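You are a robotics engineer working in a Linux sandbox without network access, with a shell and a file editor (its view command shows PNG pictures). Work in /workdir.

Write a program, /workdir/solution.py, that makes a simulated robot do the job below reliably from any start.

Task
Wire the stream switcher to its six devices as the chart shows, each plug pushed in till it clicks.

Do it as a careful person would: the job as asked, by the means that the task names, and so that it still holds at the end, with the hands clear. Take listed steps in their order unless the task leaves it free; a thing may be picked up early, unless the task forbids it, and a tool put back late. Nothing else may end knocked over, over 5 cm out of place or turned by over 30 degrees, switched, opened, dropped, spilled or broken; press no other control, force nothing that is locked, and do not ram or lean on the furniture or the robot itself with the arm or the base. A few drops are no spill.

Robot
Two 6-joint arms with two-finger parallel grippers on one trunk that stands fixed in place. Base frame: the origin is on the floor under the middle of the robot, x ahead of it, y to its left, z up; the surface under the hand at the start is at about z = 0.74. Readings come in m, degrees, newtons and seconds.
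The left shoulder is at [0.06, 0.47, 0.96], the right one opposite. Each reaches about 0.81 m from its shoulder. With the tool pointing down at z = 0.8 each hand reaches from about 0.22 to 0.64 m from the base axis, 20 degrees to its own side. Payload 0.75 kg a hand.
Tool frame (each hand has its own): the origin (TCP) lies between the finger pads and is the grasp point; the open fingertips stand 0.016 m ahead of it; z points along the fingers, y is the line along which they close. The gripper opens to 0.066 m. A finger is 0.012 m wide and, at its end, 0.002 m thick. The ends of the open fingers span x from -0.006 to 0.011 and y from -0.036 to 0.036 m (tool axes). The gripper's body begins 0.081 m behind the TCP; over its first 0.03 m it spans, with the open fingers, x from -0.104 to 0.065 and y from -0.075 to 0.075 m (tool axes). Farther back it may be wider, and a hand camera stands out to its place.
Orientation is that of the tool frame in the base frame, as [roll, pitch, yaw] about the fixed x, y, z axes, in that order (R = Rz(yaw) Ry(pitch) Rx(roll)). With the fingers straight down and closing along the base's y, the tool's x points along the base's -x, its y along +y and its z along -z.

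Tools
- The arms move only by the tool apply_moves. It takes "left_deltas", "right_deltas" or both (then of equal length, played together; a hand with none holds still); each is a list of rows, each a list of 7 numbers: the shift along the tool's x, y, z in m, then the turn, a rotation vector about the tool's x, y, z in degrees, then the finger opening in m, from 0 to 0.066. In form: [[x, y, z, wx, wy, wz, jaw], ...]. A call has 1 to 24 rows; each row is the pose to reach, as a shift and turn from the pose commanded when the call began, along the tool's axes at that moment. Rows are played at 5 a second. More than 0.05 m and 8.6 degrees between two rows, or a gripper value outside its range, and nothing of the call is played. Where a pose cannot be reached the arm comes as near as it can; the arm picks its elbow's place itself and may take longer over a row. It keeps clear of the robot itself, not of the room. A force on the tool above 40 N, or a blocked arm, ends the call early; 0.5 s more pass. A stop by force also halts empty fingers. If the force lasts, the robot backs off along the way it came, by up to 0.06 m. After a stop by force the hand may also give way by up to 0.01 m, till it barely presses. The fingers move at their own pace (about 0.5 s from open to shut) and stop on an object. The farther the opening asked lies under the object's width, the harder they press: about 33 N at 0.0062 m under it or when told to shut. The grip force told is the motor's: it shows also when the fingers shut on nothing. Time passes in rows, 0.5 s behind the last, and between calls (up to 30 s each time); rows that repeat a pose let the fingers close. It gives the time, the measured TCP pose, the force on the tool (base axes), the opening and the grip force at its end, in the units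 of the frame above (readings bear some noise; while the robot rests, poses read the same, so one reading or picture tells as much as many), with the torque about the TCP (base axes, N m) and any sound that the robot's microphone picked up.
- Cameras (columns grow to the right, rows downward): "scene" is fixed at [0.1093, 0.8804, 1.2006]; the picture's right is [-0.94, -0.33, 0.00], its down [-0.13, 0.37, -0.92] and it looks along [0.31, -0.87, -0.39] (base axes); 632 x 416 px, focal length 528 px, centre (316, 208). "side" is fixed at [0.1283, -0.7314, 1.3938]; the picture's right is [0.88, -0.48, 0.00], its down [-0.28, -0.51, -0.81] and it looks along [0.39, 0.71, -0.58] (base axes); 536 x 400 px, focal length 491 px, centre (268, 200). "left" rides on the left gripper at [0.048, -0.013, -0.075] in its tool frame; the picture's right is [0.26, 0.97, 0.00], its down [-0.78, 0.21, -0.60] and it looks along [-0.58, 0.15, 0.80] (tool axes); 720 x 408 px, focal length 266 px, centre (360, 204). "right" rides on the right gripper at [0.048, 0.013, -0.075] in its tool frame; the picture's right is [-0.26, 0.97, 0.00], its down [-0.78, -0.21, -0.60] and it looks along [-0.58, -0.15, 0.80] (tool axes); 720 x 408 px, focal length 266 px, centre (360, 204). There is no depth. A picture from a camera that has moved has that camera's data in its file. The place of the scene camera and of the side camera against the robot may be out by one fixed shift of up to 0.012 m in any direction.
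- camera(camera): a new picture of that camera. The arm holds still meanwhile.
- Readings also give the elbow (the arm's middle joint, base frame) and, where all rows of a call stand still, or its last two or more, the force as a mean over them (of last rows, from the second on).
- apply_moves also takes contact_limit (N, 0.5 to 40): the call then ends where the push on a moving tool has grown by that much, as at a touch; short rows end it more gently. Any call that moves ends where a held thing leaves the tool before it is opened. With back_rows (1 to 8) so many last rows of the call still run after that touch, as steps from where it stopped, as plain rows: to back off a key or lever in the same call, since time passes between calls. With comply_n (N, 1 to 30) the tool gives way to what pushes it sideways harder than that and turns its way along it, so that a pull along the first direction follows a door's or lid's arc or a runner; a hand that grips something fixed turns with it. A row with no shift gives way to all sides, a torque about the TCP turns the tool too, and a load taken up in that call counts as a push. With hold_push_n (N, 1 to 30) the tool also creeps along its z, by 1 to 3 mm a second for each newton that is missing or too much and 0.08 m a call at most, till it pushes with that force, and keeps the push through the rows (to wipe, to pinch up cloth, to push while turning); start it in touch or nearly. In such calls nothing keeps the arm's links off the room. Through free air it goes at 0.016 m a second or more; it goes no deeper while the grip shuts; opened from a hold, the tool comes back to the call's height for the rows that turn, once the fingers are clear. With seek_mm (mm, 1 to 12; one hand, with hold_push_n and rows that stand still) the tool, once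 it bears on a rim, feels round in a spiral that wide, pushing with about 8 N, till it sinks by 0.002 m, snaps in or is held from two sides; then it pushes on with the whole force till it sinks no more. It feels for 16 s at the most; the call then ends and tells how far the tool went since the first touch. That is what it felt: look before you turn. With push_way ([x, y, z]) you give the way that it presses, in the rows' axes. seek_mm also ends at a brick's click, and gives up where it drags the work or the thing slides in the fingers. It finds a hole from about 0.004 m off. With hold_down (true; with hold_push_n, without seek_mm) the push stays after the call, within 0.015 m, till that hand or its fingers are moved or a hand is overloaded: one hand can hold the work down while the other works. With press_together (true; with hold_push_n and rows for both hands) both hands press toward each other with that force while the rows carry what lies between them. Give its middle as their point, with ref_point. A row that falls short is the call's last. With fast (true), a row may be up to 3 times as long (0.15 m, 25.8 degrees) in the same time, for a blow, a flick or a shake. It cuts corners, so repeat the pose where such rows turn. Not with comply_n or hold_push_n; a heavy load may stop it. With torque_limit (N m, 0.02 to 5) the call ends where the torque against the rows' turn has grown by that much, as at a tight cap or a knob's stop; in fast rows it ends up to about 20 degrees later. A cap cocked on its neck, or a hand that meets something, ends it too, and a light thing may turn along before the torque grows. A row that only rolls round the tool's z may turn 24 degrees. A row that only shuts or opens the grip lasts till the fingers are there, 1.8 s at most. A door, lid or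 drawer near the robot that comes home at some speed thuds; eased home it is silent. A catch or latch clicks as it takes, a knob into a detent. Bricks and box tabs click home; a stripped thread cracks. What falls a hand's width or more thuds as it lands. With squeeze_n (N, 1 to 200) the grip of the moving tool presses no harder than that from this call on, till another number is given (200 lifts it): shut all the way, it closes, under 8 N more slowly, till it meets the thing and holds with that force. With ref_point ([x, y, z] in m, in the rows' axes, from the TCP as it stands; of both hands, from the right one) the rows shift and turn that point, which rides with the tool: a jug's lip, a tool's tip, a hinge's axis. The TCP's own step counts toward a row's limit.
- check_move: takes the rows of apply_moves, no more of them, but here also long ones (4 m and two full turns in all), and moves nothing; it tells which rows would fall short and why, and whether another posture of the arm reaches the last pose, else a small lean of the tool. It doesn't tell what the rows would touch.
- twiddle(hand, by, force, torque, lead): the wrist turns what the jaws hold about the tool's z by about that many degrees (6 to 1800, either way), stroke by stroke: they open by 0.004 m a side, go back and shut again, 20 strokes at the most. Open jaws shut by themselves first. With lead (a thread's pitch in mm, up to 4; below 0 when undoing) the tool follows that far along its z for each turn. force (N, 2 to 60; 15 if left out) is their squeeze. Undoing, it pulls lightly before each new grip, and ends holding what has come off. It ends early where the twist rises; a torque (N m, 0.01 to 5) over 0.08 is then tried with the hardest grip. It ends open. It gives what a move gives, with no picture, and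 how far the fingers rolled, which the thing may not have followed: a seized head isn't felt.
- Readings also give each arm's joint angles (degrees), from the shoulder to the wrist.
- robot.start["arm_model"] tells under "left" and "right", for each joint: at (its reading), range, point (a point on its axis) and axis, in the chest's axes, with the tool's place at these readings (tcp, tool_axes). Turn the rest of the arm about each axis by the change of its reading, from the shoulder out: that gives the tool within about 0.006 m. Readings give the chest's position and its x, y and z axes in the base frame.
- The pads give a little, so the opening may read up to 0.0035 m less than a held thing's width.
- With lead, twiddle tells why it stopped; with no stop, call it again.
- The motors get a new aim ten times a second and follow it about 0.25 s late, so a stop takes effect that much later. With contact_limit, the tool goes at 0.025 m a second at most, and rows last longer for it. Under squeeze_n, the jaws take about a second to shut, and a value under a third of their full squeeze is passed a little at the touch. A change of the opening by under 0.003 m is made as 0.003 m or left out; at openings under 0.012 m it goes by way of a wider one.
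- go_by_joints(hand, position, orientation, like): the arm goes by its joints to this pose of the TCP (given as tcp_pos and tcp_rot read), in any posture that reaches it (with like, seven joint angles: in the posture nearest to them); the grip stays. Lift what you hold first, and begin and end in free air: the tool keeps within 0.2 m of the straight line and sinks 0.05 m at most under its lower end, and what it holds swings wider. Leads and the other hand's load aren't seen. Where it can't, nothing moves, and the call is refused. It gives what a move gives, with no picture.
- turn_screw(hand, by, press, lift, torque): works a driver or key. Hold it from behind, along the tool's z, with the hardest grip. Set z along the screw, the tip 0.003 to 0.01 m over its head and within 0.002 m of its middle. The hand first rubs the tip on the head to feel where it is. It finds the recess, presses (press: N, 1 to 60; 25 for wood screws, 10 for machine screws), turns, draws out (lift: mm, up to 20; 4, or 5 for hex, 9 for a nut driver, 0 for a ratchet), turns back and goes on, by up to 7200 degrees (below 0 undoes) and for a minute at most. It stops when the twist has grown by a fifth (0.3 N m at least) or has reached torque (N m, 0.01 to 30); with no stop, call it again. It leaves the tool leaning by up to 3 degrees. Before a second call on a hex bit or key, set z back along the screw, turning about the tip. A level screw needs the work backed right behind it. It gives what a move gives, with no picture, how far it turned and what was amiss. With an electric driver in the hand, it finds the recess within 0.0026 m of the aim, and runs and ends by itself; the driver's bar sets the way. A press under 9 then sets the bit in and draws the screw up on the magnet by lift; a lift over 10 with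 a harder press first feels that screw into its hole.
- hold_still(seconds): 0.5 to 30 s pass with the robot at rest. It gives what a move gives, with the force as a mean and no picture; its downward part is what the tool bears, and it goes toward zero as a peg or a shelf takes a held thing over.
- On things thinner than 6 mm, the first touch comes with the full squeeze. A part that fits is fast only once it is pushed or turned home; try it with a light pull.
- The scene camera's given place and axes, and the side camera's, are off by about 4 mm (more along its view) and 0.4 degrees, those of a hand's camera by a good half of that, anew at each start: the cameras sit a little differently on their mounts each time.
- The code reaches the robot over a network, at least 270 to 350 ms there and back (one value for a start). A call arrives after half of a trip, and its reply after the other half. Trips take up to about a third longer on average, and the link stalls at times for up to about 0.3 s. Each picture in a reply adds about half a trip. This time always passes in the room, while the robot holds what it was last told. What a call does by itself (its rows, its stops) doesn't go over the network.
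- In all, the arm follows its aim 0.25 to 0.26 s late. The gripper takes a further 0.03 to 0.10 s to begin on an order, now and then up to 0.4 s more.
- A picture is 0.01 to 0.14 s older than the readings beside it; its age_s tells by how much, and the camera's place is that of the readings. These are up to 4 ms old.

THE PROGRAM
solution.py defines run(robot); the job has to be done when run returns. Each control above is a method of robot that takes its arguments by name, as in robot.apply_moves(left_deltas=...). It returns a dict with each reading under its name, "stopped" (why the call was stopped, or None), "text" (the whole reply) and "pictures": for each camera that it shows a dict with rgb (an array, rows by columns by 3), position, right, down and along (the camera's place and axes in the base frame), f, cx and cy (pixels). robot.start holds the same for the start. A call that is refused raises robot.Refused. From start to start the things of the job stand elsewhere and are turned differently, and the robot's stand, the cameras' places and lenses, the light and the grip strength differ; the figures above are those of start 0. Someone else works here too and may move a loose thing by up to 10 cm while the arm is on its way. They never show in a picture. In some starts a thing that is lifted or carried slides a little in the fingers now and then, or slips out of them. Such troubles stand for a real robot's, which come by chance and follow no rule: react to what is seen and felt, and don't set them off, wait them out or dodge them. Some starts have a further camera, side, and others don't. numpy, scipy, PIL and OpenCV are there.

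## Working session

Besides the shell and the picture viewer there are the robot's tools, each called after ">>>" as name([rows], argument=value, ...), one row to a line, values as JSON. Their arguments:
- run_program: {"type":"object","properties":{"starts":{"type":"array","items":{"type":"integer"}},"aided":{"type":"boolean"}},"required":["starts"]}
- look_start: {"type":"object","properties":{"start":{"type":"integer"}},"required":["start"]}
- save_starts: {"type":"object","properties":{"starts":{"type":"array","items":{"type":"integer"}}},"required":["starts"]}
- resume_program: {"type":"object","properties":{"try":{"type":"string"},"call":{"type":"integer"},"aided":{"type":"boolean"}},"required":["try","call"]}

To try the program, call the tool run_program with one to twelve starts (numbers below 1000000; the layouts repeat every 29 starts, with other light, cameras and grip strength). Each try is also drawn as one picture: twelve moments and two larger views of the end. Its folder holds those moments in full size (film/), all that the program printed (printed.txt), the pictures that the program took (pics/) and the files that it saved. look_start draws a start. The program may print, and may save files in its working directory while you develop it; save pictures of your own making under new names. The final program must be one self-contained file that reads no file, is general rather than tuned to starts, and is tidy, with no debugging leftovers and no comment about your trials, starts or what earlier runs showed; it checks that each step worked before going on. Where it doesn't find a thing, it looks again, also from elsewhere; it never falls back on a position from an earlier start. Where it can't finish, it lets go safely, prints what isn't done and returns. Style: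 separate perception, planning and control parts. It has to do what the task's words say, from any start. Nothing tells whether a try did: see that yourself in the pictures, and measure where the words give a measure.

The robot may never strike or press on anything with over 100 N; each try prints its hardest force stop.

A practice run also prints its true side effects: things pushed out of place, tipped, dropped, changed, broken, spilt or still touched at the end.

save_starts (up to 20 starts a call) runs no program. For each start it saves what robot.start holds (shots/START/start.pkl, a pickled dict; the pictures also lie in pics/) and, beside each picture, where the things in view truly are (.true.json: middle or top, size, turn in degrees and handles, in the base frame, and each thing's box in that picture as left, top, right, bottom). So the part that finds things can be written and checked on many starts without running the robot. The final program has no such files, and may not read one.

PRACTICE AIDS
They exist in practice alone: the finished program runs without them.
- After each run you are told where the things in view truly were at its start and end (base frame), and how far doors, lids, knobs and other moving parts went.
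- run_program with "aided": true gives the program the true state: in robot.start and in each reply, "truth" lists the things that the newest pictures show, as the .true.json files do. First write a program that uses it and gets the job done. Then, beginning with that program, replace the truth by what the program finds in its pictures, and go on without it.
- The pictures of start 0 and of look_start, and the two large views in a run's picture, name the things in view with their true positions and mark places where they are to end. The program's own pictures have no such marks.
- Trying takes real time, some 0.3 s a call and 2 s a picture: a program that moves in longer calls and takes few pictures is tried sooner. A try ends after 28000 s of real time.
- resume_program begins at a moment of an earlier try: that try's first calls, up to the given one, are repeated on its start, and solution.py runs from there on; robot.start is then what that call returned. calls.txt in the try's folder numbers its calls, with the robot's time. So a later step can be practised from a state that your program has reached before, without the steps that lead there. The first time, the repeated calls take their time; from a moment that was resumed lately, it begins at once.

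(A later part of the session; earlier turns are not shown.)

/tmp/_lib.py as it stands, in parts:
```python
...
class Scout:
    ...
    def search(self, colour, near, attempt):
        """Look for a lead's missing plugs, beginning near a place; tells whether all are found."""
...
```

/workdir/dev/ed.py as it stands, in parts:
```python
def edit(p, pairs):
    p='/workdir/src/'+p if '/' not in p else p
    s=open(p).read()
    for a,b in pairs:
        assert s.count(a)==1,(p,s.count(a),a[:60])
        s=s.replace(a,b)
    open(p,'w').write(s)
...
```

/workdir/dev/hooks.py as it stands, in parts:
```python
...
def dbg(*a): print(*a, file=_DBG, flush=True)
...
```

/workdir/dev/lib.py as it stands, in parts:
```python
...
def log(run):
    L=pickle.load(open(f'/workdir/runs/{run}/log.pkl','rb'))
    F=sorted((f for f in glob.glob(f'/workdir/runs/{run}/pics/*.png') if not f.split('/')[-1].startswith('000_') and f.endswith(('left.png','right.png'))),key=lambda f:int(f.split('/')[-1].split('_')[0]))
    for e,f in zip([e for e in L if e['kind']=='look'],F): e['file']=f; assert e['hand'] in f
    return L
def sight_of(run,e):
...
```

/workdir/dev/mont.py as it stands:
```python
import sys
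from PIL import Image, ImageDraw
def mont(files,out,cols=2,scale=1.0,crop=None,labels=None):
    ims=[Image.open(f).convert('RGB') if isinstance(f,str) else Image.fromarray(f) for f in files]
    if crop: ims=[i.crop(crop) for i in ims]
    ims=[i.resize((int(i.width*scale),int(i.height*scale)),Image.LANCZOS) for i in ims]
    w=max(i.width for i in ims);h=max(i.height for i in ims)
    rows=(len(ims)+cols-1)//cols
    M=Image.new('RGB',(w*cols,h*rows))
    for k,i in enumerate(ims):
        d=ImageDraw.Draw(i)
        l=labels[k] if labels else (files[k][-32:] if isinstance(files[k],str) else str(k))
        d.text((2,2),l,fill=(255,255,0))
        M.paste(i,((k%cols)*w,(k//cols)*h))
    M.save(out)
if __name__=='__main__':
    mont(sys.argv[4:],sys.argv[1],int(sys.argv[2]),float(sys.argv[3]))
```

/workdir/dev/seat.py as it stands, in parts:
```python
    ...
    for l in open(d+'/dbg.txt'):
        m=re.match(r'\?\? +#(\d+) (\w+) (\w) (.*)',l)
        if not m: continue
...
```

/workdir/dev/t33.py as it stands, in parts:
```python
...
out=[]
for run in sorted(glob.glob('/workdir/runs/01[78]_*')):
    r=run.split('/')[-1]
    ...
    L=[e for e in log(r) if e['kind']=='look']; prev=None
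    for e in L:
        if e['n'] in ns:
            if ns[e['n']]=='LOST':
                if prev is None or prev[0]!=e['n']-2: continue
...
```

```bash
cd /workdir; cat src/p8*.py
```

```text
# ---------------------------------------------------------------- control: handling a plug

def sight_plug(arm, plug):
    """A closer look at a plug that lies before the fingers."""
    sight = arm.look()
    camera = arm.survey.camera(sight)
    seen = fit_resting(sight, camera, plug)
    if seen.share < 0.5 or seen.seen < 0.3 or plug.pose[:3, 0] @ seen.pose[:3, 0] < np.cos(28 * DEG):
        raise Setback("the plug is not where it was seen")
    if not plug.engaged and merit(fit_plug(sight, camera, reversed_plug(seen), LYING_FLAT)) > merit(seen) + 0.06:
        raise Setback("the plug lies the other way round")
    if not plug.engaged and seen.share > 0.85 and middle_of(seen)[2] > SOCKET_HEIGHT - 2.5 * MM:
        raise Setback("the plug sticks in a socket")
    return seen


def holds(arm, colour):
    return -3.5 * MM < arm.opening - body_width(colour) < 1.5 * MM


def check_grip(arm, colour):
    if not holds(arm, colour):
        raise Setback("the fingers do not hold the plug by its sides")


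def close_in(arm, pose, hold, gap):
    """Bring the fingers round what lies at a pose, and shut them."""
    across = np.clip(gap - MM, MM, 2 * MM)
    arm.settle(hover_pose(pose @ hold, 0.016), pose, [4 * MM, across, 5 * MM])
    if arm.settle(pose @ hold, pose, [2.5 * MM, across, 1.2 * MM]) > 3:
        raise Setback("something is in the fingers' way")
    arm.grip(0.0)


def grasp(arm, step):
    """Take hold of a plug's body, looking twice on the way, and find how it sits in the fingers."""
    plug, width, hold = step.plug, body_width(step.plug.colour), grip_pose(step.plug.colour, step.grip)
    taken_at = partial(taking_pose, arm.survey, step.grip)
    arm.move(raised(hover_pose(taken_at(plug) @ hold, 0.045), 0.015), jaw=width + 2 * max(step.gap, 7 * MM))
    plug = sight_plug(arm, plug)
    arm.move(hover_pose(taken_at(plug) @ hold, 0.02), pace=0.015, jaw=width + 2 * step.gap)
    plug = sight_plug(arm, plug)
    close_in(arm, taken_at(plug), hold, step.gap)
    check_grip(arm, plug.colour)
    sight = arm.look()
    held = fit_grasped(sight, arm.survey.mount(arm.hand), arm.survey.tool_in(sight), plug)
    if held.share < 0.4:
        raise Setback("the plug cannot be made out in the fingers")
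    arm.held = arm.grasped = held


def drag(arm, step):
    """Pinch a cord and draw it over the table."""
    hold = raised(grip_pose(step.plug.colour, step.grip), -MM)
    arm.move(raised(hover_pose(step.plug.pose @ hold, 0.03), 0.025), jaw=CORD_WIDTH * MM + 2 * step.gap)
    arm.look()
    close_in(arm, step.plug.pose, hold, step.gap)
    if not 0.5 * MM < arm.opening < 9 * MM:
        raise Setback("the fingers do not hold the cord")
    arm.move(*[raised(place.pose @ hold, 5 * MM) for place in (step.plug, step.spot)], pace=0.012)


def lift(arm, pull):
    """Draw the held plug back from under the cords, raise it a little and see that none has come along."""
    low, back = raised(arm.pose, 3 * MM), -flattened(shifted(arm.held, arm.pose)).pose[:3, 0]
    for distance in (pull, 0.025, 0.025):
        drawn = within_reach(arm.survey, arm.hand, low, frame(distance * back) @ low, -2 * DEG)
        arm.move(low, drawn, raised(drawn, 0.022), pace=0.012)
        check_grip(arm, arm.held.colour)
        if not lies_over(arm.look(), arm.survey.mount(arm.hand), arm.held):
            return
        low = drawn
    raise Caught("another lead is caught between the fingers")


def carry(arm, goal):
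    """Bring the held plug over a pose, at carrying height and well in front of the boxes."""
    start, held = arm.pose @ arm.held.pose, arm.held
    front = arm.survey.fronts(np.linspace(start[1, 3], goal[1, 3], 20)).min() - tip_length(held.colour) - 0.025
    up, over = (level((min(pose[0, 3], front), pose[1, 3], CARRY_HEIGHT), heading_of(pose)) for pose in (start, goal))
    arm.move(*[pose @ inverse(held.pose) for pose in (up, over)], pace=0.02)
    check_grip(arm, held.colour)


def lower(arm, spot):
    goal = spot.pose @ inverse(arm.held.pose)
    arm.move(raised(goal, 0.012), pace=0.015)
    arm.settle(raised(goal, MM), spot.pose, [5 * MM, 5 * MM, 1.5 * MM], 2)


def lay_down(arm, spot):
    carry(arm, spot.pose)
    arm.look()
    lower(arm, spot)


def let_go(arm):
    """Open the fingers a little, draw them back along their length and rise clear of everything."""
    arm.held = None
    for _ in range(3):
        with suppress(Stopped):
            if arm.jaw == 0 or arm.opening < arm.jaw - 3 * MM:
                arm.grip(min(OPEN, max(arm.opening, 0.012) + 0.012))
            if arm.pose[2, 3] < TABLE + 0.13:
                arm.play(between(arm.aim, hover_pose(arm.aim, 0.04), 0.012))
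                arm.jaw = OPEN
                back = np.clip(arm.pose[0, 3] - arm.survey.part("switcher")[0] + 0.1, 0, 0.04)
                arm.play(between(arm.aim, frame((-back, 0, TABLE + 0.15 - arm.pose[2, 3])) @ arm.aim, 0.03))
            return


class Plugging:
    """Guides the held plug into a socket and pushes it home. Offsets are those of its tip in the socket's frame."""

    SIDEWAYS = np.array([0, 1, 1, 0.6, 0.6, 0.6])
    ALONG = np.eye(6)[0]
    # Sideways places and heights that are tried in turn; the tip's height is the less sure.
    TRIES = MM * np.array([(0, 0), (0, 0.5), (0, -1), (0, 1.5), (0.8, 0), (-0.8, 0), (0, -2), (0, 2.5)])
    RUB_FORCE, RUB_RADIUS, ROCK_ANGLE = 4, 2 * MM, 3 * DEG

    def __init__(self, arm, box):
        self.arm, self.box, self.colour = arm, box, arm.held.colour
        self.bias = np.zeros(6)
        self.unseen, self.deepest = np.zeros(2), 0
        self.clicks = arm.rig.heard["click"]

    @property
    def socket(self):
        return self.arm.survey.socket(self.box, self.colour)

    @property
    def offset(self):
        return untwist(inverse(self.socket) @ self.arm.pose @ tip_of(self.arm.held))

    @property
    def depth(self):
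        """How far the tip is surely inside; the box may have gone along with its unseen travel."""
        return self.offset[0] - self.unseen[0]

    @property
    def clicked(self):
        return self.arm.rig.heard["click"] > self.clicks

    def tool_for(self, offset):
        return self.socket @ twist(offset) @ inverse(tip_of(self.arm.held))

    def aim(self, offset, force=0.0, way=(1, 0, 0)):
        axes = self.socket[:3, :3]
        return self.arm.pressing(self.tool_for(offset + self.bias), axes @ way, force * axes[:, 0],
                                 self.arm.held.pose[:3, 3])

    def watch(self, drawn=0.0):
        """Look at the plug and at the box, which may have been pushed on or drawn back; tells whether both were seen."""
        arm = self.arm
        if self.offset[0] > 2 * MM:
            arm.rest()  # a click during a picture would go unheard
        check_grip(arm, self.colour)
        arm.grasped = arm.grasped._replace(engaged=self.offset[0] > -MM)
        ahead, aside = self.unseen
        alongs = np.r_[np.linspace(0, ahead, 1 + int(ahead / (3 * MM) + 0.7)), -np.arange(3 * MM, drawn, 3 * MM)]
        moves = [np.r_[self.socket[:2, :2] @ move, 0]
                 for move in product(alongs, (0, aside) if abs(aside) > 2 * MM else (0,))]
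        seen = arm.look(self.box, moves).fits[self.box] > 0
        if seen:
            self.unseen, self.deepest = np.zeros(2), max(self.deepest, self.offset[0])
        return seen and arm.held.share > 0.3

    def stand_off(self):
        """Hold the plug back, up and aside, where the camera sees the socket well."""
        arm = self.arm
        for aside in (12, -12):
            arm.move(self.tool_for(MM * np.array([-25, SIDE[arm.hand] * aside, 18, 0, 0, 0])), pace=0.02)
            if self.watch():
                break
        else:
            raise Setback("the plug or its socket cannot be made out")
        home = self.tool_for(tip_length(self.colour) * self.ALONG)
        if (reach_margin(arm.survey, arm.hand, home) < -2 * DEG
                or not is_clear(arm.survey, frame((-2 * MM, 0, 5 * MM)) @ home)):
            raise Setback("the plug cannot be pushed home with this grip")

    def line_up(self, wanted):
        """Come straight at the socket and stop just before it, till the tip is where it is wanted."""
        arm = self.arm
        for done, gain in enumerate((0.8, 0.6, 0.5, 0.4, 0.4, 0.4, 0.4)):
            back = self.aim(wanted - 12 * MM * self.ALONG, way=(-1, 0, 0))
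            near = self.aim(wanted - 3.5 * MM * self.ALONG)
            arm.play(between(arm.aim, back, 0.008) + between(back, near, 0.004) + [near])
            self.bias -= gain * (self.offset - wanted) * self.SIDEWAYS
            if done == 0:
                self.watch()
            miss = self.offset - wanted
            if length(miss[1:3]) < (0.9 + 0.2 * done) * MM and length(miss[3:]) < (1.2 + 0.2 * done) * DEG:
                return
        if length(miss[1:3]) > 3.5 * MM:
            raise Setback("something holds the plug off its socket")

    def press(self, aims):
        """Play some aims that push the plug; returns how far it went."""
        arm = self.arm
        before, reading = self.offset, length(arm.force)
        try:
            arm.play(aims + aims[-1:] * 2)
        finally:
            gone = (self.offset - before)[:2]
            self.unseen += max(gone[0], 0), gone[1]
        if reading > 25 and length(arm.force) < 0.3 * reading and not self.clicked:
            arm.relax()
            raise Stopped("the robot has let off the push")
        check_grip(arm, self.colour)
        return gone[0]

    def thrust(self, offset, force, pace=0.006):
        return self.press(between(self.arm.aim, self.aim(offset, force), pace))

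    def rub(self, offset):
        """Rub the tip round on the plate with a light push, so that it can drop into the socket."""
        aims = []
        for share in np.linspace(0, 1, 21):
            radius, angle = self.RUB_RADIUS * np.sin(np.pi * share) ** 0.7, 5 * np.pi * share
            outward, onward = (np.array([0, np.cos(turn), np.sin(turn)]) for turn in (angle, angle + np.pi / 2))
            aims.append(self.aim(offset + radius * np.r_[outward, 0, 0, 0], self.RUB_FORCE, onward + [0.2, 0, 0]))
        return self.press(aims + [self.aim(offset, self.RUB_FORCE)])

    def rock(self, offset, force):
        """Rock the plug round its tip under a push, which frees it where it has wedged."""
        shares = np.linspace(0, 1, 17)
        tilts = np.c_[np.cos(4 * np.pi * shares), np.sin(4 * np.pi * shares)] * np.sin(np.pi * shares)[:, None]
        return self.press([self.aim(offset + np.r_[0, 0, 0, 0, self.ROCK_ANGLE * tilt], force) for tilt in tilts])

    def enter(self, wanted):
        """Bring the tip to the socket with a gentle push; tells whether it went in."""
        force, ahead, rubs, steer = 0, 2 * MM, 2, np.zeros(2)
        for step in range(22):
            offset = np.r_[ahead, wanted[1:3] + steer, 0, 0, 0]
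            if force == self.RUB_FORCE and rubs and self.depth < 1.5 * MM:
                gone, rubs = self.rub(offset), rubs - 1
            else:
                gone = self.thrust(offset, force, 0.006 if step else 0.0015)
                force += 2 * (gone < 0.8 * MM)
            if not self.clicked and self.unseen[0] > (1 if force < 9 else 0.3) * MM:
                self.watch()
            if self.clicked or self.depth > 3 * MM:
                return True
            ahead = self.offset[0] + (2 if gone > MM and force < 5 else 1) * MM
            astray = (self.offset - wanted)[1:3]
            if self.depth < 1.5 * MM:
                steer = np.clip(steer - astray * max(0, 1 - 1.2 * MM / length(astray)), -3 * MM, 3 * MM)
                if length(astray) > 2.5 * MM and force > self.RUB_FORCE:
                    break
            if force > (18 if self.depth > 1.2 * MM else 11):
                break
        self.ease()
        return self.unseen[0] > 1.5 * MM and self.watch() and self.depth > 3 * MM

    def drive(self, most):
        """Push a plug whose tip is inside ever harder, till it clicks or will not go on; long tips wedge sooner."""
        force, strained, gone = 0, 0, 2 * MM
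        wanted, wedging = np.clip(self.offset[1:3], -1.8 * MM, 1.8 * MM), 10 if tip_length(self.colour) > 0.02 else 18
        for _ in range(60):
            if self.clicked or strained > 4 or force > most:
                break
            offset = np.r_[self.offset[0] + (2 if gone > MM and force < 5 else 1) * MM, wanted, 0, 0, 0]
            gone = (self.rock if gone < 0.8 * MM and force >= wedging else self.thrust)(offset, force)
            if not self.clicked and self.unseen[0] > 6 * MM:
                self.watch()
            if gone < 0.8 * MM and length(self.arm.force) > 33:
                strained += 1
            elif gone < 0.8 * MM:
                force += 2

    def push_home(self, most):
        """Drive the plug in, and begin afresh after a stop for as long as that brings it on."""
        for _ in range(3):
            before = self.offset[0]
            with suppress(Stopped):
                self.drive(most)
            self.ease()
            if self.clicked or not self.watch() or self.offset[0] < before + 2 * MM:
                return

    def ease(self):
        """Take the push off without drawing the plug back; a plug that has clicked tells where its box is."""
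        arm, survey, before = self.arm, self.arm.survey, self.offset
        if length(arm.force) > 8:
            axis = self.socket[:3, 0]
            with suppress(Stopped):
                arm.play(between(arm.aim, arm.pressing(arm.pose, axis * 0.01, axis), 0.02))
        self.unseen[0] += max(self.offset[0] - before[0], 0)
        if self.clicked:
            shift = self.offset[:2] - [tip_length(self.colour), 0]
            moved = self.socket[:2, :2] @ (shift * (abs(shift) > 2.5 * MM))
            survey.estimate = survey.loosened(self.box, (2 * MM, 1.5 * MM, 2 * DEG), survey.part(self.box) + [*moved, 0])

    def learn_from_touch(self):
        """A tip that meets the plate early or late is farther from the camera or nearer to it than it seems."""
        arm, late = self.arm, self.depth - np.clip(self.depth, -0.5 * MM, 1.8 * MM)
        if -4 * MM < late < MM and self.unseen[0] < MM:
            view = middle_of(arm.held) - arm.survey.mount(arm.hand)[:3, 3]
            arm.held = arm.grasped = shifted(arm.grasped, frame(-late * view / length(view)))

    def withdraw(self):
        """Draw the tip back from the socket; tells whether it came out rather than taking the box along."""
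        before = self.offset
        back = self.aim(before * [0, 1, 1, 0, 0, 0] - 12 * MM * self.ALONG, way=(-1, 0, 0))
        self.arm.play(between(self.arm.aim, back, 0.005))
        self.watch((before - self.offset + 2 * MM)[0] * (before[0] > 2.5 * MM))
        return self.offset[0] < 0

    def run(self):
        """Returns once the plug is in its socket, clicked or not; a deep one is not pulled, lest the box come along."""
        carry(self.arm, self.socket @ frame((-tip_length(self.colour) - 0.025, 0, 0)))
        self.arm.look()
        clearly_seen = None
        for across in self.TRIES:
            if clearly_seen is None or self.unseen.any() or length(self.socket[:2, 3] - clearly_seen) > 2.5 * MM:
                self.stand_off()
                clearly_seen = self.socket[:2, 3]
            wanted = np.r_[0, across, 0, 0, 0]
            self.line_up(wanted)
            with suppress(Stopped):
                if self.enter(wanted):
                    self.push_home(36)
                else:
                    self.learn_from_touch()
            self.ease()
            if self.clicked or max(self.deepest, self.offset[0]) > 0.55 * tip_length(self.colour) or not self.withdraw():
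                return
        raise Setback("the plug does not go in")

    def finish(self, most):
        """Push on a plug that is in its socket already."""
        self.watch()
        self.push_home(most)
```

```bash
cd /workdir; cat src/p9*.py; cat dev/t34.py; cat dev/sum.sh
```

```text
# ---------------------------------------------------------------- the job

class Scout:
    """Moves the hands' cameras about to find the boxes and the plugs, with one arm out at a time."""

    # Views of the row of boxes: how far beside the switcher, height over the table, lean and heading (degrees).
    ROW_VIEWS = ((0.08, 0.16, 20, 0), (0.20, 0.16, 20, 0), (0.33, 0.16, 12, 0), (0.21, 0.12, 30, -15),
                 (0.10, 0.11, 38, 10))
    MORE_ROW_VIEWS = ((0.44, 0.15, 8, 0), (0.26, 0.13, 20, 0), (0.38, 0.13, 10, -10), (0.02, 0.13, 35, 0))

    def __init__(self, rig, table):
        self.rig, self.survey, self.table = rig, rig.survey, table
        self.busy = None

    def park(self, hand):
        self.rig.arms[hand].anchor(tool_at(0.30, SIDE[hand] * 0.33, TABLE + 0.24))

    def arm(self, hand):
        """One arm to work with; the other gets out of its way."""
        if self.busy not in (None, hand):
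            self.park(self.busy)
        self.busy = hand
        return self.rig.arms[hand]

    def over(self, x, y, hand=None, height=0.17):
        """An arm brought to where its camera looks down on a place."""
        arm = self.arm(hand or (self.busy if abs(y) < 0.03 else "left" if y > 0 else "right"))
        arm.anchor(view_over(self.survey, arm.hand, x, y, height))
        return arm

    def view_table(self, x, y, hand=None, height=0.17):
        self.table.update(self.over(x, y, hand, height).look())

    def view_row(self, hand, views):
        """Look for the boxes; returns how many of the views bore out the arm's fix."""
        arm, survey, side, agreed = self.arm(hand), self.survey, SIDE[hand], 0
        for aside, height, lean, heading in views:
            x, y, _ = survey.part("switcher") if survey.known else (0.52, 0.02, 0)
            pose = view_pose(survey, hand, min(0.46, x - 0.07), y + side * aside, height, lean * DEG, side * heading * DEG)
            with suppress(Stopped):
                arm.move(pose, jaw=0.0)
            arm.rest()
            sight = arm.look()
            fits = max(sight.fits.values(), default=0) > 0.85
            if fits or hand not in survey.locked and survey.lock(sight):
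                survey.discover(sight, [box for box in BOXES if box not in survey.known])
            agreed += fits
        with suppress(Stopped):
            arm.move(raised(arm.pose, 0.04), jaw=OPEN)
        return agreed

    def take_bearings(self, hand):
        """Fix an arm on the row of boxes; a fix that the other views do not bear out is taken back."""
        survey = self.survey
        before = survey.estimate, survey.known, survey.locked
        for views in (self.ROW_VIEWS, self.ROW_VIEWS[::-1] + self.MORE_ROW_VIEWS, self.MORE_ROW_VIEWS[::-1] * 2):
            survey.estimate, survey.known, survey.locked = deepcopy(before)
            if self.view_row(hand, views) >= 2:
                return True
        return False

    def look_round(self):
        """Find the boxes and the plugs; tells whether both arms have their bearings."""
        survey = self.survey
        for hand, arm in self.rig.arms.items():
            self.park(hand)
            survey.fit_fingers(arm.look())
        for hand in HANDS:
            if not self.take_bearings(hand):
                return False
            x, y, _ = survey.part("switcher")
            for aside in np.arange(0.06, SIDE[hand] * y + 0.46, 0.15):
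                self.view_table(x - 0.09, SIDE[hand] * aside, hand)
        for hand, shift in product(reversed(HANDS), (0, 0.03)):
            if len(survey.known) < len(BOXES):
                self.view_row(hand, np.add(self.MORE_ROW_VIEWS, (shift, shift / 2, 0, 0)))
        return True

    def search(self, colour, near, attempt):
        """Look for a lead's missing plugs, beginning near a place; tells whether all are found."""
        x, y, _ = self.survey.part("switcher")
        views = [(x - distance, y + aside + 0.04 * (attempt % 3))
                 for distance, aside in product((0.07, 0.18), np.arange(-0.48, 0.45, 0.12))]
        for view in sorted(views, key=lambda view: length(view - near)):
            self.view_table(*view, None, (0.17, 0.13)[attempt % 2])
            if len(self.table.loose[colour]) == self.table.wanted(colour):
                return True
        return False

    def view_socket(self, box, colour):
        """The plug in a socket, or None; and whether the socket is seen to be open."""
        survey = self.survey
        arm = self.over(*survey.socket(box, colour)[:2, 3])
        for lean, aside, height in ((20, 0, 0.115), (12, 0.025, 0.115), (28, -0.025, 0.115), (5, 0, 0.15)):
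            x, y = survey.socket(box, colour)[:2, 3]
            arm.move(view_over(survey, arm.hand, x - 0.02, y + aside, height, lean * DEG))
            sight = arm.look()
            plug, is_open = seat_of(survey, sight, box, colour)
            if not (plug or is_open) and (refind_by_plug(survey, sight, box, colour) or survey.refind(sight, box, 0.88)):
                plug, is_open = seat_of(survey, sight, box, colour)
            if plug or is_open:
                break
        return plug, is_open


class Job:
    """Plugs in one lead after another, then looks at every socket."""

    # After so many setbacks a lead waits for the others; after three times as many it is given up.
    PATIENCE = 5

    def __init__(self, robot):
        self.rig = Rig(robot)
        self.survey, self.table = self.rig.survey, Table(self.rig.survey)
        self.scout = Scout(self.rig, self.table)
        # Sockets whose plug has clicked; may have been pulled since; is to be looked at now; is to be looked at last.
        self.home, self.tugged, self.doubtful, self.unchecked = set(), set(), set(), set()
        self.setbacks, self.presses, self.cleared = Counter(), Counter(), Counter()
        self.history = {colour: [] for colour in CHART}
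        self.last_seen = {colour: np.array([0.42, 0.0]) for colour in CHART}

    def arm_for(self, step):
        """The arm for a step, which leaves nothing on the table or in the sockets sure."""
        self.table.fresh, self.unchecked = [], set(self.survey.filled)
        if step.grip.hand != self.scout.busy:
            self.scout.over(*middle_of(step.plug)[:2], step.grip.hand)
        return self.scout.arm(step.grip.hand)

    def perform(self, step):
        arm, colour, outcome = self.arm_for(step), step.plug.colour, "missed"
        try:
            if step.grip in CORD_GRIPS:
                outcome = "dragged"
                drag(arm, step)
                return
            grasp(arm, step)
            lift(arm, step.pull)
            self.table.forget(step.plug)
            outcome = "failed"
            if step.spot:
                lay_down(arm, step.spot)
                self.table.loose[colour].append(step.spot)
                outcome = "laid"
            else:
                plugging = Plugging(arm, step.box)
                plugging.run()
                self.note_plugged((step.box, colour), plugging.clicked)
                outcome = "plugged"
        except Setback as setback:
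            self.recover(arm, step, isinstance(setback, Caught))
        finally:
            self.history[colour].append((step.grip, outcome))
            self.setbacks[colour] += {"plugged": 0, "laid": 0.25, "dragged": 0.5}.get(outcome, 1)
            let_go(arm)

    def note_plugged(self, socket, clicked):
        self.survey.filled.add(socket)
        self.unchecked.add(socket)
        (self.home if clicked else self.doubtful).add(socket)

    def recover(self, arm, step, snagged):
        """Lay down a plug that is still held: on a free spot near by or, if it is caught, where it is."""
        if arm.held is None:
            return
        plug = shifted(arm.held, arm.pose)
        spot, (x, y, _) = flattened(plug), middle_of(plug)
        self.table.forget(step.plug)
        if not holds(arm, plug.colour):
            if step.box and length(tip_of(plug)[:3, 3] - self.survey.socket(step.box, plug.colour)[:3, 3]) < 0.035:
                self.note_plugged((step.box, plug.colour), False)
                self.last_seen[plug.colour] = np.array([x, y])
                return
        else:
            with suppress(Setback):
                if not snagged:
                    spots = free_spots(self.table, plug, y - 0.048, y + 0.05, (0.04, 0.06, 0.08))
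                    _, spot = min(spots, key=lambda entry: entry[0] + min(pick_cost(self.survey, entry[1], step.grip), 20))
                    carry(arm, spot.pose)
                elif tip_of(plug)[0, 3] > self.survey.fronts(y) - 0.015:
                    spot = shifted(spot, frame((self.survey.fronts(y) - 0.025 - tip_of(plug)[0, 3], 0, 0)))
                lower(arm, spot)
        self.table.loose[plug.colour].append(spot)

    def check(self, socket):
        """Look at a plug that should be home; push it on if it is not, and note it if it is out."""
        box, colour = socket
        plug, is_open = self.scout.view_socket(box, colour)
        trusted = socket in self.home - self.tugged
        self.tugged.discard(socket)
        if plug is None:
            if is_open or not trusted:
                self.survey.filled.discard(socket)
                self.home.discard(socket)
                self.last_seen[colour] = self.survey.socket(box, colour)[:2, 3] - [0.04, 0]
                self.setbacks[colour] += 1
            return
        gap = -place(inverse(self.survey.socket(box, colour)), plug.pose[:3, 3])[0]
        if gap > (1.8 + 0.2 * self.presses[socket]) * MM:
            self.home.discard(socket)
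        elif self.presses[socket]:
            self.home.add(socket)
        if socket not in self.home and self.presses[socket] < 4:
            self.presses[socket] += 1
            self.doubtful.add(socket)
            self.press_home(plug, box, 14 if trusted else 24)

    def press_home(self, plug, box, force):
        pushes = plugging_costs(self.survey, box, plug.colour)
        if not pushes:
            return
        step = Step(plug, min(pushes, key=pushes.get), 5 * MM, 0, box, None)
        arm = self.arm_for(step)
        try:
            grasp(arm, step)
            plugging = Plugging(arm, box)
            plugging.finish(force)
            if plugging.clicked:
                self.home.add((box, plug.colour))
        finally:
            let_go(arm)

    def work_on(self, colour, later):
        """One step for a lead: find its plugs, clear the way of its cord, or bring a plug on."""
        table = self.table
        if len(table.loose[colour]) < table.wanted(colour):
            if not self.scout.search(colour, self.last_seen[colour], int(self.setbacks[colour])):
                self.setbacks[colour] += 2
        paths = [cord_path(self.survey, lead) for lead in (colour, *later)]
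        others = [plug for plug in table.plugs()
                  if plug.colour in later and self.cleared[colour, plug.colour] < 3 and is_endangered(paths[0], plug, 0.02)]
        stale = [plug for plug in table.loose[colour] + others if not table.is_fresh(plug)]
        if stale:
            plug = min(stale, key=lambda plug: abs(middle_of(plug)[1] - self.rig.arms[self.scout.busy].pose[1, 3]))
            self.last_seen[plug.colour] = middle_of(plug)[:2]
            self.scout.view_table(*middle_of(plug)[:2])
            if not table.is_fresh(plug):
                table.forget(plug)
            return
        for plug in others:
            if is_endangered(paths[0], plug):
                self.cleared[colour, plug.colour] += 1
                step = Handling(table, plug).aside(paths[:1 + later.index(plug.colour)])
                if step:
                    return self.perform(step)
        for plug, box in moves_of(table, colour):
            step = Handling(table, plug, self.history[colour]).to_socket(box)
            if step:
                return self.perform(step)
        self.setbacks[colour] += 2
        table.fresh = []

    def advance(self):
        """Do the next thing that is due; tells whether there was any."""
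        if self.rig.heard.pop("pop", 0):
            self.doubtful |= self.survey.filled
            self.tugged |= self.survey.filled
        rounds = {colour: self.setbacks[colour] // self.PATIENCE for colour, lead in CHART.items()
                  if self.table.wanted(colour) and lead.device in self.survey.known}
        colours = [colour for colour in rounds if rounds[colour] == min(*rounds.values(), 2)]
        due = self.doubtful or not colours and self.unchecked
        with suppress(Setback):
            if due:
                here = self.rig.arms[self.scout.busy].pose[1, 3]
                socket = min(due, key=lambda socket: abs(self.survey.socket(*socket)[1, 3] - here))
                self.doubtful.discard(socket)
                self.unchecked.discard(socket)
                self.check(socket)
            elif colours:
                first, *later = lead_order(self.table, colours)
                self.work_on(first, later)
            else:
                return False
        return True

    def run(self):
        try:
            if self.scout.look_round():
                for _ in range(500):
                    if not self.advance():
                        break
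        finally:
            for hand, arm in self.rig.arms.items():
                let_go(arm)
                with suppress(Setback):
                    self.scout.park(hand)
            for box, colour in SOCKETS:
                if (box, colour) not in self.home:
                    print(f"Not done: the {colour} lead is not clicked into the {box}.")


def run(robot):
    Job(robot).run()
from lib import *
# replay of socket views with moved boxes
def replay(run,n,box,colour,shift=None):
    S,e=state_at(run,n); S.filled=set(e['filled']); s=sight_of(run,e)
    if shift is not None: S.estimate.value[S.index[box]]+=shift
    S.begin(s); fingers=s.hidden
    s.hidden=fingers|s.other_leads(None)|S.filled_mask(s); t=time.time()
    fits=S.update(s); s.hidden=fingers
    plug,op=seat_of(S,s,box,colour); how='direct'
    if not(plug or op):
        how='plug' if refind_by_plug(S,s,box,colour) else 'hole' if S.refind(s,box,.88) else 'NONE'
        plug,op=seat_of(S,s,box,colour)
    return f"{n} {box[:3]} {colour[0]} {how} plug={bool(plug)} open={op} {(S.part(box)*[1e3,1e3,57.3]).round(1)} fit {fits.get(box,-1):.2f} {time.time()-t:.1f}s"
for n in (523,525,527,768,770,772): print(replay('018_start42',n,'camera','red'))
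for n in (770,772): print(replay('018_start37',n,'monitor','white'))
for n,b,c in ((520,'router','yellow'),(530,'mic','purple'),(546,'monitor','white'),(697,'power','green'),(700,'speaker','blue'),(543,'switcher','white')):
    for sh in ((0,0,0),(.025,.02,.25),(.01,-.03,-.3),(-.02,.015,0)): print(sh,replay('018_start42',n,b,c,np.array(sh)*(1 if b!='switcher' else .5)))
#!/bin/bash
# summary of runs; -b: only lines with trouble
python3 - "$@" <<'P'
import sys,re,glob,os
args=sys.argv[1:]; brief='-b' in args
for pat in [a for a in args if a!='-b']:
  for d in sorted(glob.glob(f'/workdir/runs/{pat}*' if '_' not in pat else f'/workdir/runs/{pat}')):
    out=[]; line=''; gaps=[]; real=''
    for l in open(d+'/dbg.txt'):
        l=l.rstrip()
        if l.startswith('=='): out.append(line); line=l[3:].replace(' s1.00','').replace(' gap7','').replace(' pull0','').replace(' back18','').replace(' lean31','')+'|'
        elif l.startswith('   lined'): line+=' '+l.split()[1].replace('.0','').replace('-0','0')
        elif 'snap' in l or 'heard: click' in l: m=re.search(r'F\[(.*?)\]',l); line+=' SNAP'+(f"{sum(float(x)**2 for x in m.group(1).split(','))**.5:.0f}" if m else '')
        elif 'pop' in l or 'thud' in l: line+=' POP' if 'pop' in l else ' THUD'
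        elif l.startswith('!!'): line+=' '+re.sub(r"stopped in row \d+ \(\w+ hand\): ",'STOP ',l)[:62]
        elif l.startswith('??'):
            m=re.search(r'#(\d+) (\w+) (\w) \[ *(-?[\d.]+)',l)
            gaps.append(f"{m.group(3)}{m.group(4)}" if m else '('+' '.join(l.split()[1:])+')')
        elif l.startswith(('real','Traceback')): real+=' '+l
    out.append(line)
    print('#####',os.path.basename(d),f"snaps {sum(o.count('SNAP') for o in out)} steps {len(out)-1}",real)
    for o in out:
        if o and (not brief or '!!' in o or 'POP' in o or 'THUD' in o or o.count(' h')>1 or 'drag' in o): print(o)
    print('  gaps',' '.join(gaps))
P
```

```bash
cd /workdir; ls runs/018_start42/pics | head -20; head -30 runs/018_start42/calls.txt; cat dev/ed.py; dev/sum.sh 017 | head -150
```

```text
000_left.json
000_left.png
000_right.json
000_right.png
000_scene.json
000_scene.png
000_side.json
000_side.png
002_left.json
002_left.png
004_right.json
004_right.png
007_left.json
007_left.png
009_left.json
009_left.png
011_left.json
011_left.png
014_left.json
014_left.png
1 2.2 s go_by_joints
2 2.5 s camera
3 4.6 s go_by_joints
4 5.0 s camera
5 8.1 s apply_moves
6 8.4 s camera
7 10.4 s apply_moves
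8 10.7 s camera
9 13.0 s apply_moves
10 13.4 s camera
11 15.6 s apply_moves
12 15.9 s camera
13 18.0 s apply_moves
14 18.4 s camera
15 20.2 s apply_moves
16 22.0 s go_by_joints
17 22.3 s camera
18 25.1 s go_by_joints
19 25.4 s camera
20 27.7 s go_by_joints
21 28.1 s camera
22 30.1 s go_by_joints
23 32.7 s apply_moves
24 33.1 s camera
25 35.4 s apply_moves
26 35.7 s camera
27 37.9 s apply_moves
28 38.4 s camera
29 40.6 s apply_moves
30 41.0 s camera
def edit(p, pairs):
    p='/workdir/src/'+p if '/' not in p else p
    s=open(p).read()
    for a,b in pairs:
        assert s.count(a)==1,(p,s.count(a),a[:60])
        s=s.replace(a,b)
    open(p,'w').write(s)
def span(p,a,b,new):
    p='/workdir/src/'+p if '/' not in p else p
    s=open(p).read(); i=s.index(a); j=s.index(b,i) if b else len(s); open(p,'w').write(s[:i]+new+s[j:])
##### 017_start10 snaps 12 steps 18  real 1783 cpu 76 calls 718
 !! #39 no aside r(454,18,14)
#39 spot g(470,-128,23) z746 r lean28 g(493,-110,0)|
#61 spot r(460,24,15) z745 l r(454,43,0)|
#84 spot w(486,84,3) z746 s0.95 l w(428,-22,0)|
#111 switcher w(482,155,12) z746 s0.95 l| h0 SNAP13
#156 monitor w(445,-31,-3) z744 s0.93 r| h0 SNAP13
#201 spot y(460,234,-13) z747 l lean22 y(509,261,0)|
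#220 switcher p(420,376,42) z747 l| h0 SNAP12
#267 mic p(353,376,81) z748 l| h0 SNAP14
#311 switcher y(516,269,30) z746 l gap4| h0 SNAP20
#353 router y(501,313,22) z746 l lean19| h0 SNAP15
#399 camera r(457,44,7) z746 l lean22| h0 SNAP14
#440 switcher r(460,-8,-55) z746 s0.91 l back12 gap4| !! #446 the plug is not where it was seen
#450 switcher r(450,10,-67) z746 s0.93 l pull22| h0 SNAP24
#503 spot b(439,-287,27) z746 r lean16 b(457,-260,-20)|
#522 speaker b(473,-354,-10) z746 r| h0 SNAP17
#564 switcher b(500,-233,-1) z746 r lean34| h0 SNAP11
#605 switcher g(495,-110,4) z746 r| h0 SNAP21
#643 power g(503,-199,-9) z747 r lean22| h0 SNAP13
  gaps g-0.6 b-0.2 w-0.5 g-0.3 b-0.1 w-1. p-0.3 r-0.5 y-0.1 p-0. r-1.4 y-1.7
##### 017_start11 snaps 12 steps 21  real 1987 cpu 93 calls 816
#41 spot r(492,63,-15) z746 l back28 gap2 r(508,43,0)|
#65 spot g(446,-46,16) z745 s0.99 r g(493,-50,0)|
#89 spot w(477,160,-8) z745 s0.97 l w(413,-22,0)|
#114 monitor w(423,-32,-23) z746 s0.98 r| h0 SNAP7
#158 spot g(465,-117,14) z747 s0.82 r back28 gap2 g(522,-157,0)|
#183 switcher w(409,160,70) z744 s0.72 l| h0 SNAP19
#230 spot y(461,295,-1) z747 l lean34 y(514,319,0)|
#248 spot p(389,409,-3) z745 s0.96 l lean10 p(420,256,20)|
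#266 switcher p(424,245,-12) z747 l lean19| h0 SNAP24
#311 mic p(398,423,73) z747 s0.95 l lean28| h0 SNAP18
#361 switcher y(514,332,44) z747 l| h0 SNAP20
#404 router y(476,382,33) z746 l lean19| h0 SNAP23
#455 camera r(519,37,-2) z746 l lean22| h0 SNAP16
#493 switcher r(463,25,-80) z747 s0.96 l| !! #503 out of reach !! #505 out of reach
#510 switcher r(488,82,-60) z749 s0.98 l lean25 gap4 pull18| !! #523 the plug cannot be pushed home with this grip
#532 switcher r(468,164,-39) z746 l lean19| h0 SNAP22
#572 speaker b(393,-271,-23) z746 r| h0 h0.5 SNAP22
#627 spot b(454,-188,-18) z746 r b(426,19,0)|
#645 switcher b(431,34,36) z746 l| h0 SNAP15
#691 switcher g(528,-29,-3) z747 r lean40| h0 SNAP25
#737 power g(458,-121,-68) z746 r lean28 back12 gap4| h0 SNAP13
  gaps g-0.5 b-0.5 w-1.1 g0.1 b-0.2 w-1. p-0.2 r-0.2 y-0. p0.1 r-1.5 y-0.6
##### 017_start12 snaps 12 steps 18  real 1963 cpu 73 calls 780
#39 switcher g(463,-158,-31) z746 r| h0 SNAP18
#80 power g(433,-200,-30) z746 r lean22| h0 SNAP15
#133 spot w(483,88,-21) z746 s0.97 l w(450,-34,0)|
#155 monitor w(456,-38,-20) z746 s0.96 r| h0 SNAP14
#202 spot r(432,34,46) z746 r r(494,-26,0)|
#221 switcher w(430,119,75) z746 s0.94 l| !! #241 the plug or its socket cannot be made out
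#250 spot w(472,46,46) z744 s0.84 r lean25 w(449,31,0)| !! #263 something is in the fingers' way
#270 spot w(471,45,46) z745 s0.91 r lean37 w(449,30,0)|
#296 switcher w(435,45,50) z746 s0.91 l lean25 back24| h0 SNAP30
#347 switcher p(401,383,-17) z746 l lean13 back24| h0 SNAP38
#396 mic p(425,379,73) z746 s0.88 l| h0 SNAP8
#451 switcher y(426,240,-17) z746 l lean19| h0 SNAP23
#490 router y(463,313,35) z746 l lean19| h0 SNAP37
#554 spot r(494,-20,22) z746 r r(450,44,0)|
#580 camera r(454,56,37) z746 l lean25| h0 SNAP8 !! #621 search red True
#621 switcher r(478,-29,-95) z747 s0.81 l lean28 back12| h0 SNAP16
#663 switcher b(492,-319,-30) z746 r| h0 SNAP24
#700 speaker b(473,-409,-80) z746 r| h0 SNAP19
  gaps b-0.1 g-1. w-0.7 g-0.5 b0.2 w-0.8 p-0.1 r-1.5 y-0.3 p0.1 r-1. y-0.4
##### 017_start14 snaps 13 steps 24  real 2327 cpu 94 calls 936
#41 spot w(465,39,-4) z746 s0.93 l back28 gap4 w(478,52,0)|
#66 camera r(440,-95,-31) z746 s0.97 l back24 pull10| h0 SNAP19
#104 switcher r(395,-68,-79) z744 s0.96 l lean37 back24| h0 SNAP9
#153 spot g(435,-333,-7) z746 r g(521,-319,0)|
#171 speaker b(389,-450,-14) z745 r lean13| h0 SNAP20
#213 switcher b(437,-336,24) z745 r lean13 gap2| h0 SNAP20
#250 switcher g(453,-250,11) z747 r lean22| h0 SNAP19
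#285 power g(520,-317,-10) z747 r lean19| h0 SNAP18
#325 spot w(508,139,-53) z744 s0.88 l back12 gap2 w(447,-31,0)|
#350 spot p(484,282,-4) z747 s0.90 l lean34 p(467,-42,0)|
#375 drag w(401,34,-93) z746 s0.00 l lean25 back0 w(369,66,-23)|
#391 spot w(423,-17,-92) z745 s0.78 l pull7 w(408,-55,0)| !! #393 the plug is not where it was seen
#399 switcher p(455,-49,-32) z747 s0.91 r| h0 SNAP12
#452 spot w(485,139,10) z746 s0.97 l gap2 w(510,76,0)|
#474 mic p(407,283,77) z747 l| h0 SNAP17 !! #520 search white True
#520 spot w(452,-27,-64) z742 s0.62 l back24 pull17 w(448,-55,0)| !! #522 the plug is not where it was seen !! #567 search white False
#567 spot w(512,82,-18) z744 s0.97 l back12 gap2 w(448,-49,0)|
#593 drag y(487,139,14) z746 s0.00 l lean25 back0 y(395,164,-7)|
#607 switcher y(473,162,-3) z747 l gap2| !! #625 the plug or its socket cannot be made out
#636 switcher y(509,54,-22) z746 l back12| h0 SNAP21
#686 router y(547,174,-13) z746 l lean25 back24 gap4| POP h0 SNAP20 !! #762 search red True
#762 camera r(402,308,98) z747 l| h0 SNAP21
#804 monitor w(444,-47,-55) z747 s0.78 r lean19 gap4| h0 SNAP18 !! #849 search white True
#849 switcher w(285,-24,164) z744 s0.87 r lean25| h0 SNAP27
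  gaps y-0.7 (#730 cam r none OPEN) p-0. y0. (#739 swi r none) (#741 swi r none) (#743 swi r none) p-0.3 b-0.3 g-0.5 b-0.5 g-0.4 w0.1 b-0.4 g-0.5 w0. b-0.4 g-0.2 p-0.3 r-2. y0.1 p-0. r-0.7 y-0.6
##### 017_start16 snaps 12 steps 16  real 1695 cpu 71 calls 690
#39 spot r(481,-5,-12) z746 r pull12 r(512,-38,0)|
#60 spot g(519,-189,-1) z746 r g(495,-200,0)|
#85 spot w(478,106,3) z745 s0.95 l w(396,-27,0)|
#112 monitor w(401,-38,-32) z746 r| h0 SNAP19
#162 switcher w(439,113,65) z746 s0.93 l| h0 SNAP16
#210 spot y(504,247,34) z746 l y(519,261,0)|
#228 switcher p(417,363,15) z746 s0.89 l| h0 SNAP24
#274 mic p(388,376,80) z747 l| h0 SNAP11
#320 switcher y(515,269,28) z747 l| h0 SNAP19
#358 router y(466,307,30) z746 l lean22| h0 SNAP19
#395 camera r(508,-41,-15) z746 l| h0 SNAP12 !! #438 search red True
#438 switcher r(471,-25,-72) z747 l| h0 SNAP15
#485 speaker b(523,-303,31) z746 r lean22 gap4| h0 SNAP23
#525 switcher b(499,-240,0) z746 r lean34| h0 !! #560 STOP the force on the tool passed its limit at 40 N (t SNAP11
#574 switcher g(516,-119,2) z746 r| h0 SNAP17
#614 power g(506,-206,-13) z747 r lean22| h0 SNAP14
  gaps g-1. b-0.3 w-0.2 g0.1 b-0.4 w-0.8 p-0.2 r-0.4 y-0.7 p0.2 r-1. y-0.7
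##### 017_start18 snaps 12 steps 16  real 1669 cpu 90 calls 690
#39 spot r(495,11,6) z746 l r(514,-15,0)|
#66 spot g(510,-144,-4) z747 r g(499,-107,0)|
#89 spot w(443,80,-23) z744 s0.97 l w(412,-40,0)|
#114 monitor w(416,-50,-30) z746 s0.98 r| h0 SNAP20
#162 switcher w(457,116,62) z746 s0.95 l| h0 SNAP11
#205 spot y(452,217,40) z746 l y(506,194,0)|
#223 switcher p(436,331,-8) z746 s0.98 l lean16| h0 SNAP27
#267 mic p(438,371,65) z747 s0.91 l| h0 SNAP5
#308 switcher y(502,203,19) z746 l| h0 SNAP18
#348 router y(423,290,39) z746 l lean19| h0 SNAP18
#383 camera r(512,-18,-4) z746 l lean28| h0 SNAP17
#426 switcher r(459,-25,-77) z747 l| h0 SNAP14
#480 speaker b(511,-323,-5) z746 r| h0 SNAP25
#524 switcher b(520,-253,-13) z746 r lean37 pull8| h0 SNAP29
#567 switcher g(498,-109,1) z746 r| h0 SNAP19
#610 power g(506,-217,-13) z746 s0.97 r lean25| h0 SNAP18
  gaps g-1.1 b-0.6 w-0.1 g-0.2 b-0.5 w-0.6 p-0.2 r-1.4 y-0.1 p-0.9 r0.1 y-0.5
##### 017_start19 snaps 12 steps 18  real 1862 cpu 71 calls 731
#39 spot r(446,9,34) z745 r r(530,-25,0)|
#60 spot g(495,-145,17) z746 r g(515,-114,0)|
#80 monitor w(487,70,35) z746 s0.93 r| h0 SNAP9
#128 switcher w(447,110,65) z743 s0.86 l| !! #137 something is in the fingers' way
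#144 switcher w(446,110,66) z743 s0.86 l| h0 SNAP13
#190 spot y(445,196,-20) z746 l lean22 y(509,190,0)|
#210 switcher p(480,339,-26) z747 l lean19| h0 SNAP31
#254 mic p(486,366,57) z747 l| h0 SNAP21
#300 switcher y(510,190,0) z746 l| h0 SNAP20
#341 router y(488,278,19) z746 l lean22| h0 SNAP17
#378 spot r(474,-58,63) z746 r r(454,44,0)|
#401 camera r(467,65,39) z746 s0.98 l lean25 pull13| h0 SNAP14 !! #447 search red True
#447 switcher r(472,221,57) z747 s0.79 l gap2 pull11| h0 SNAP25
#488 speaker b(381,-315,-17) z746 r| h0 SNAP19
#529 spot b(441,-172,36) z746 r lean22 b(465,-196,-20)|
#547 switcher b(480,-185,20) z746 r| h0 SNAP22
#586 switcher g(516,-111,25) z746 s0.89 r| h0 SNAP16
#630 power g(520,-219,-15) z746 r| h0 SNAP24
  gaps g-0.5 b-0.5 (#693 mon w none) w-0.6 g-0.8 b-0.4 w-0.5 p-0.1 r-0.3 y-0.7 p-0.3 r-0.4 (#723 rou y none) (#725 rou y none) (#727 rou y none)
##### 017_start21 snaps 12 steps 16  real 1596 cpu 62 calls 672
#39 spot r(445,-41,11) z746 r back12 r(461,-69,0)|
#62 monitor w(419,66,25) z746 s0.95 r| h0 SNAP18
#112 switcher w(377,72,70) z746 s0.95 r| h0 SNAP16
```

```bash
cd /workdir; python3 - <<'P'
import sys; sys.path.insert(0,'dev')
from ed import *
edit('/workdir/dev/lib.py',[("""    F=sorted((f for f in glob.glob(f'/workdir/runs/{run}/pics/*.png') if not f.split('/')[-1].startswith('000_') and f.endswith(('left.png','right.png'))),key=lambda f:int(f.split('/')[-1].split('_')[0]))
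    for e,f in zip([e for e in L if e['kind']=='look'],F): e['file']=f; assert e['hand'] in f
""","""    for e in L:
        if e['kind']=='look': e['file']=f"/workdir/runs/{run}/pics/{e['n']:03d}_{e['hand']}.png"
""")])
import glob,re,ast
vals=[]
for d in sorted(glob.glob('runs/01[78]_*')):
    last=None
    for l in open(d+'/dbg.txt'):
        if l.startswith('  look'):
            last=ast.literal_eval(re.search(r'\{.*?\}',l).group(0))
        if l.startswith('??'):
            m=re.search(r'#(\d+) (\w+) (\w) (.*)',l)
            vals.append((last.get(m.group(2),-1),d[5:],m.group(1),m.group(2),m.group(3),m.group(4)[:70]))
vals.sort()
print(len(vals))
for v in vals[:45]: print(v)
P
```

```text
396
(0.0, '018_start25', '818', 'spe', 'b', '[18.1 11.1  0.4][4.8 0.1 8.3] s0.79 seen1.00 ')
(0.02, '018_start25', '274', 'pow', 'g', 'none ')
(0.03, '018_start25', '276', 'pow', 'g', 'none ')
(0.04, '018_start25', '1233', 'spe', 'b', 'none ')
(0.05, '018_start25', '1235', 'spe', 'b', 'none ')
(0.05, '018_start25', '278', 'pow', 'g', 'none ')
(0.06, '018_start42', '768', 'cam', 'r', 'none ')
(0.08, '018_start42', '523', 'cam', 'r', 'none ')
(0.09, '018_start42', '527', 'cam', 'r', 'none ')
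(0.09, '018_start42', '772', 'cam', 'r', 'none ')
(0.1, '018_start25', '753', 'spe', 'b', '[11.9 13.5  0.2][-12.1  -0.8   9.5] s0.71 seen1.00 ')
(0.13, '018_start42', '525', 'cam', 'r', 'none ')
(0.15, '018_start37', '770', 'mon', 'w', 'none ')
(0.15, '018_start42', '770', 'cam', 'r', 'none ')
(0.26, '018_start25', '1231', 'spe', 'b', 'none ')
(0.71, '018_start33', '1509', 'cam', 'r', 'none ')
(0.75, '018_start33', '1505', 'cam', 'r', 'none ')
(0.75, '018_start33', '1507', 'cam', 'r', 'none ')
(0.8, '017_start6', '663', 'mon', 'w', '[-0.1 -0.3 -0. ][0.4 0.4 0. ] s1.00 seen1.00 ')
(0.81, '017_start18', '658', 'mon', 'w', '[-0.1  0.1 -0. ][0.5 0.4 0.2] s1.00 seen1.00 ')
(0.89, '017_start10', '692', 'swi', 'b', '[-0.1 -0.4 -0. ][0.4 0.2 1. ] s1.00 seen1.00 ')
(0.91, '018_start37', '772', 'mon', 'w', 'none OPEN')
(0.94, '017_start6', '669', 'swi', 'b', '[-0.6 -0.4  0. ][0.6 0.2 1.3] s1.00 seen1.00 ')
(0.95, '018_start28', '680', 'swi', 'b', '[-0.4 -0.   0. ][0.5 0.1 0.5] s1.00 seen1.00 ')
(0.97, '017_start14', '901', 'swi', 'b', '[-0.4 -0.2  0. ][0.5 0.2 1.2] s1.00 seen1.00 ')
(0.97, '017_start18', '664', 'swi', 'b', '[-0.5 -0.1  0.1][0.6 0.1 1.2] s1.00 seen1.00 ')
(0.97, '017_start6', '672', 'swi', 'w', '[-0.5 -0.2 -0.1][0.1 0.4 2.6] s1.00 seen1.00 ')
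(0.97, '018_start34', '910', 'swi', 'b', '[-0.1 -0.2 -0.1][0.5 0.3 0.6] s1.00 seen1.00 ')
(0.98, '017_start18', '661', 'swi', 'g', '[-0.2 -0.1 -0. ][1.  0.4 0.6] s0.98 seen1.00 ')
(0.98, '017_start18', '667', 'swi', 'w', '[-0.6  0.2 -0.1][-0.1  0.5  2. ] s1.00 seen1.00 ')
(0.98, '017_start21', '646', 'swi', 'r', '[-0.9 -0.1  0. ][ 0.5  0.3 -1. ] s0.97 seen1.00 ')
(0.98, '017_start6', '666', 'swi', 'g', '[ 0.  -0.2 -0.1][0.4 0.4 1.1] s1.00 seen1.00 ')
(0.98, '018_start33', '1323', 'swi', 'g', '[-0.3 -0.2 -0.1][0.5 0.4 1.7] s1.00 seen1.00 ')
(0.98, '018_start33', '600', 'swi', 'y', 'none OPEN')
(0.98, '018_start42', '543', 'swi', 'w', '[-1.6  1.  -0.3][ 1.1  0.9 -9.4] s1.00 seen1.00 ')
(0.99, '017_start22', '756', 'swi', 'b', '[-0.2 -0.1  0. ][0.4 0.2 1.2] s1.00 seen1.00 ')
(0.99, '018_start42', '706', 'swi', 'g', '[-0.8 -0.3 -0.1][0.4 0.3 1.8] s1.00 seen1.00 ')
(0.99, '018_start42', '709', 'swi', 'b', '[ 0.1 -0.  -0.1][0.3 0.3 0.7] s1.00 seen1.00 ')
(1.0, '017_start10', '680', 'pow', 'g', '[-0.6  0.1 -0.1][ 0.7  0.3 -0.7] s1.00 seen1.00 ')
(1.0, '017_start10', '683', 'spe', 'b', '[-0.2  0.2 -0. ][ 0.3  0.2 -0.5] s1.00 seen1.00 ')
(1.0, '017_start10', '686', 'mon', 'w', '[-0.5  0.3  0. ][ 0.2  0.1 -1. ] s1.00 seen1.00 ')
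(1.0, '017_start10', '689', 'swi', 'g', '[-0.3 -0.2 -0.1][0.4 0.3 1.6] s1.00 seen1.00 ')
(1.0, '017_start10', '696', 'swi', 'w', '[-1.  -0.2  0. ][0.  0.  4.5] s0.97 seen1.00 ')
(1.0, '017_start10', '699', 'swi', 'p', '[-0.3  0.6 -0. ][-0.8  0.2  0.8] s1.00 seen1.00 ')
(1.0, '017_start10', '702', 'swi', 'r', '[-0.5  0.6  0.1][ 0.1  0.  -0. ] s1.00 seen1.00 ')
```

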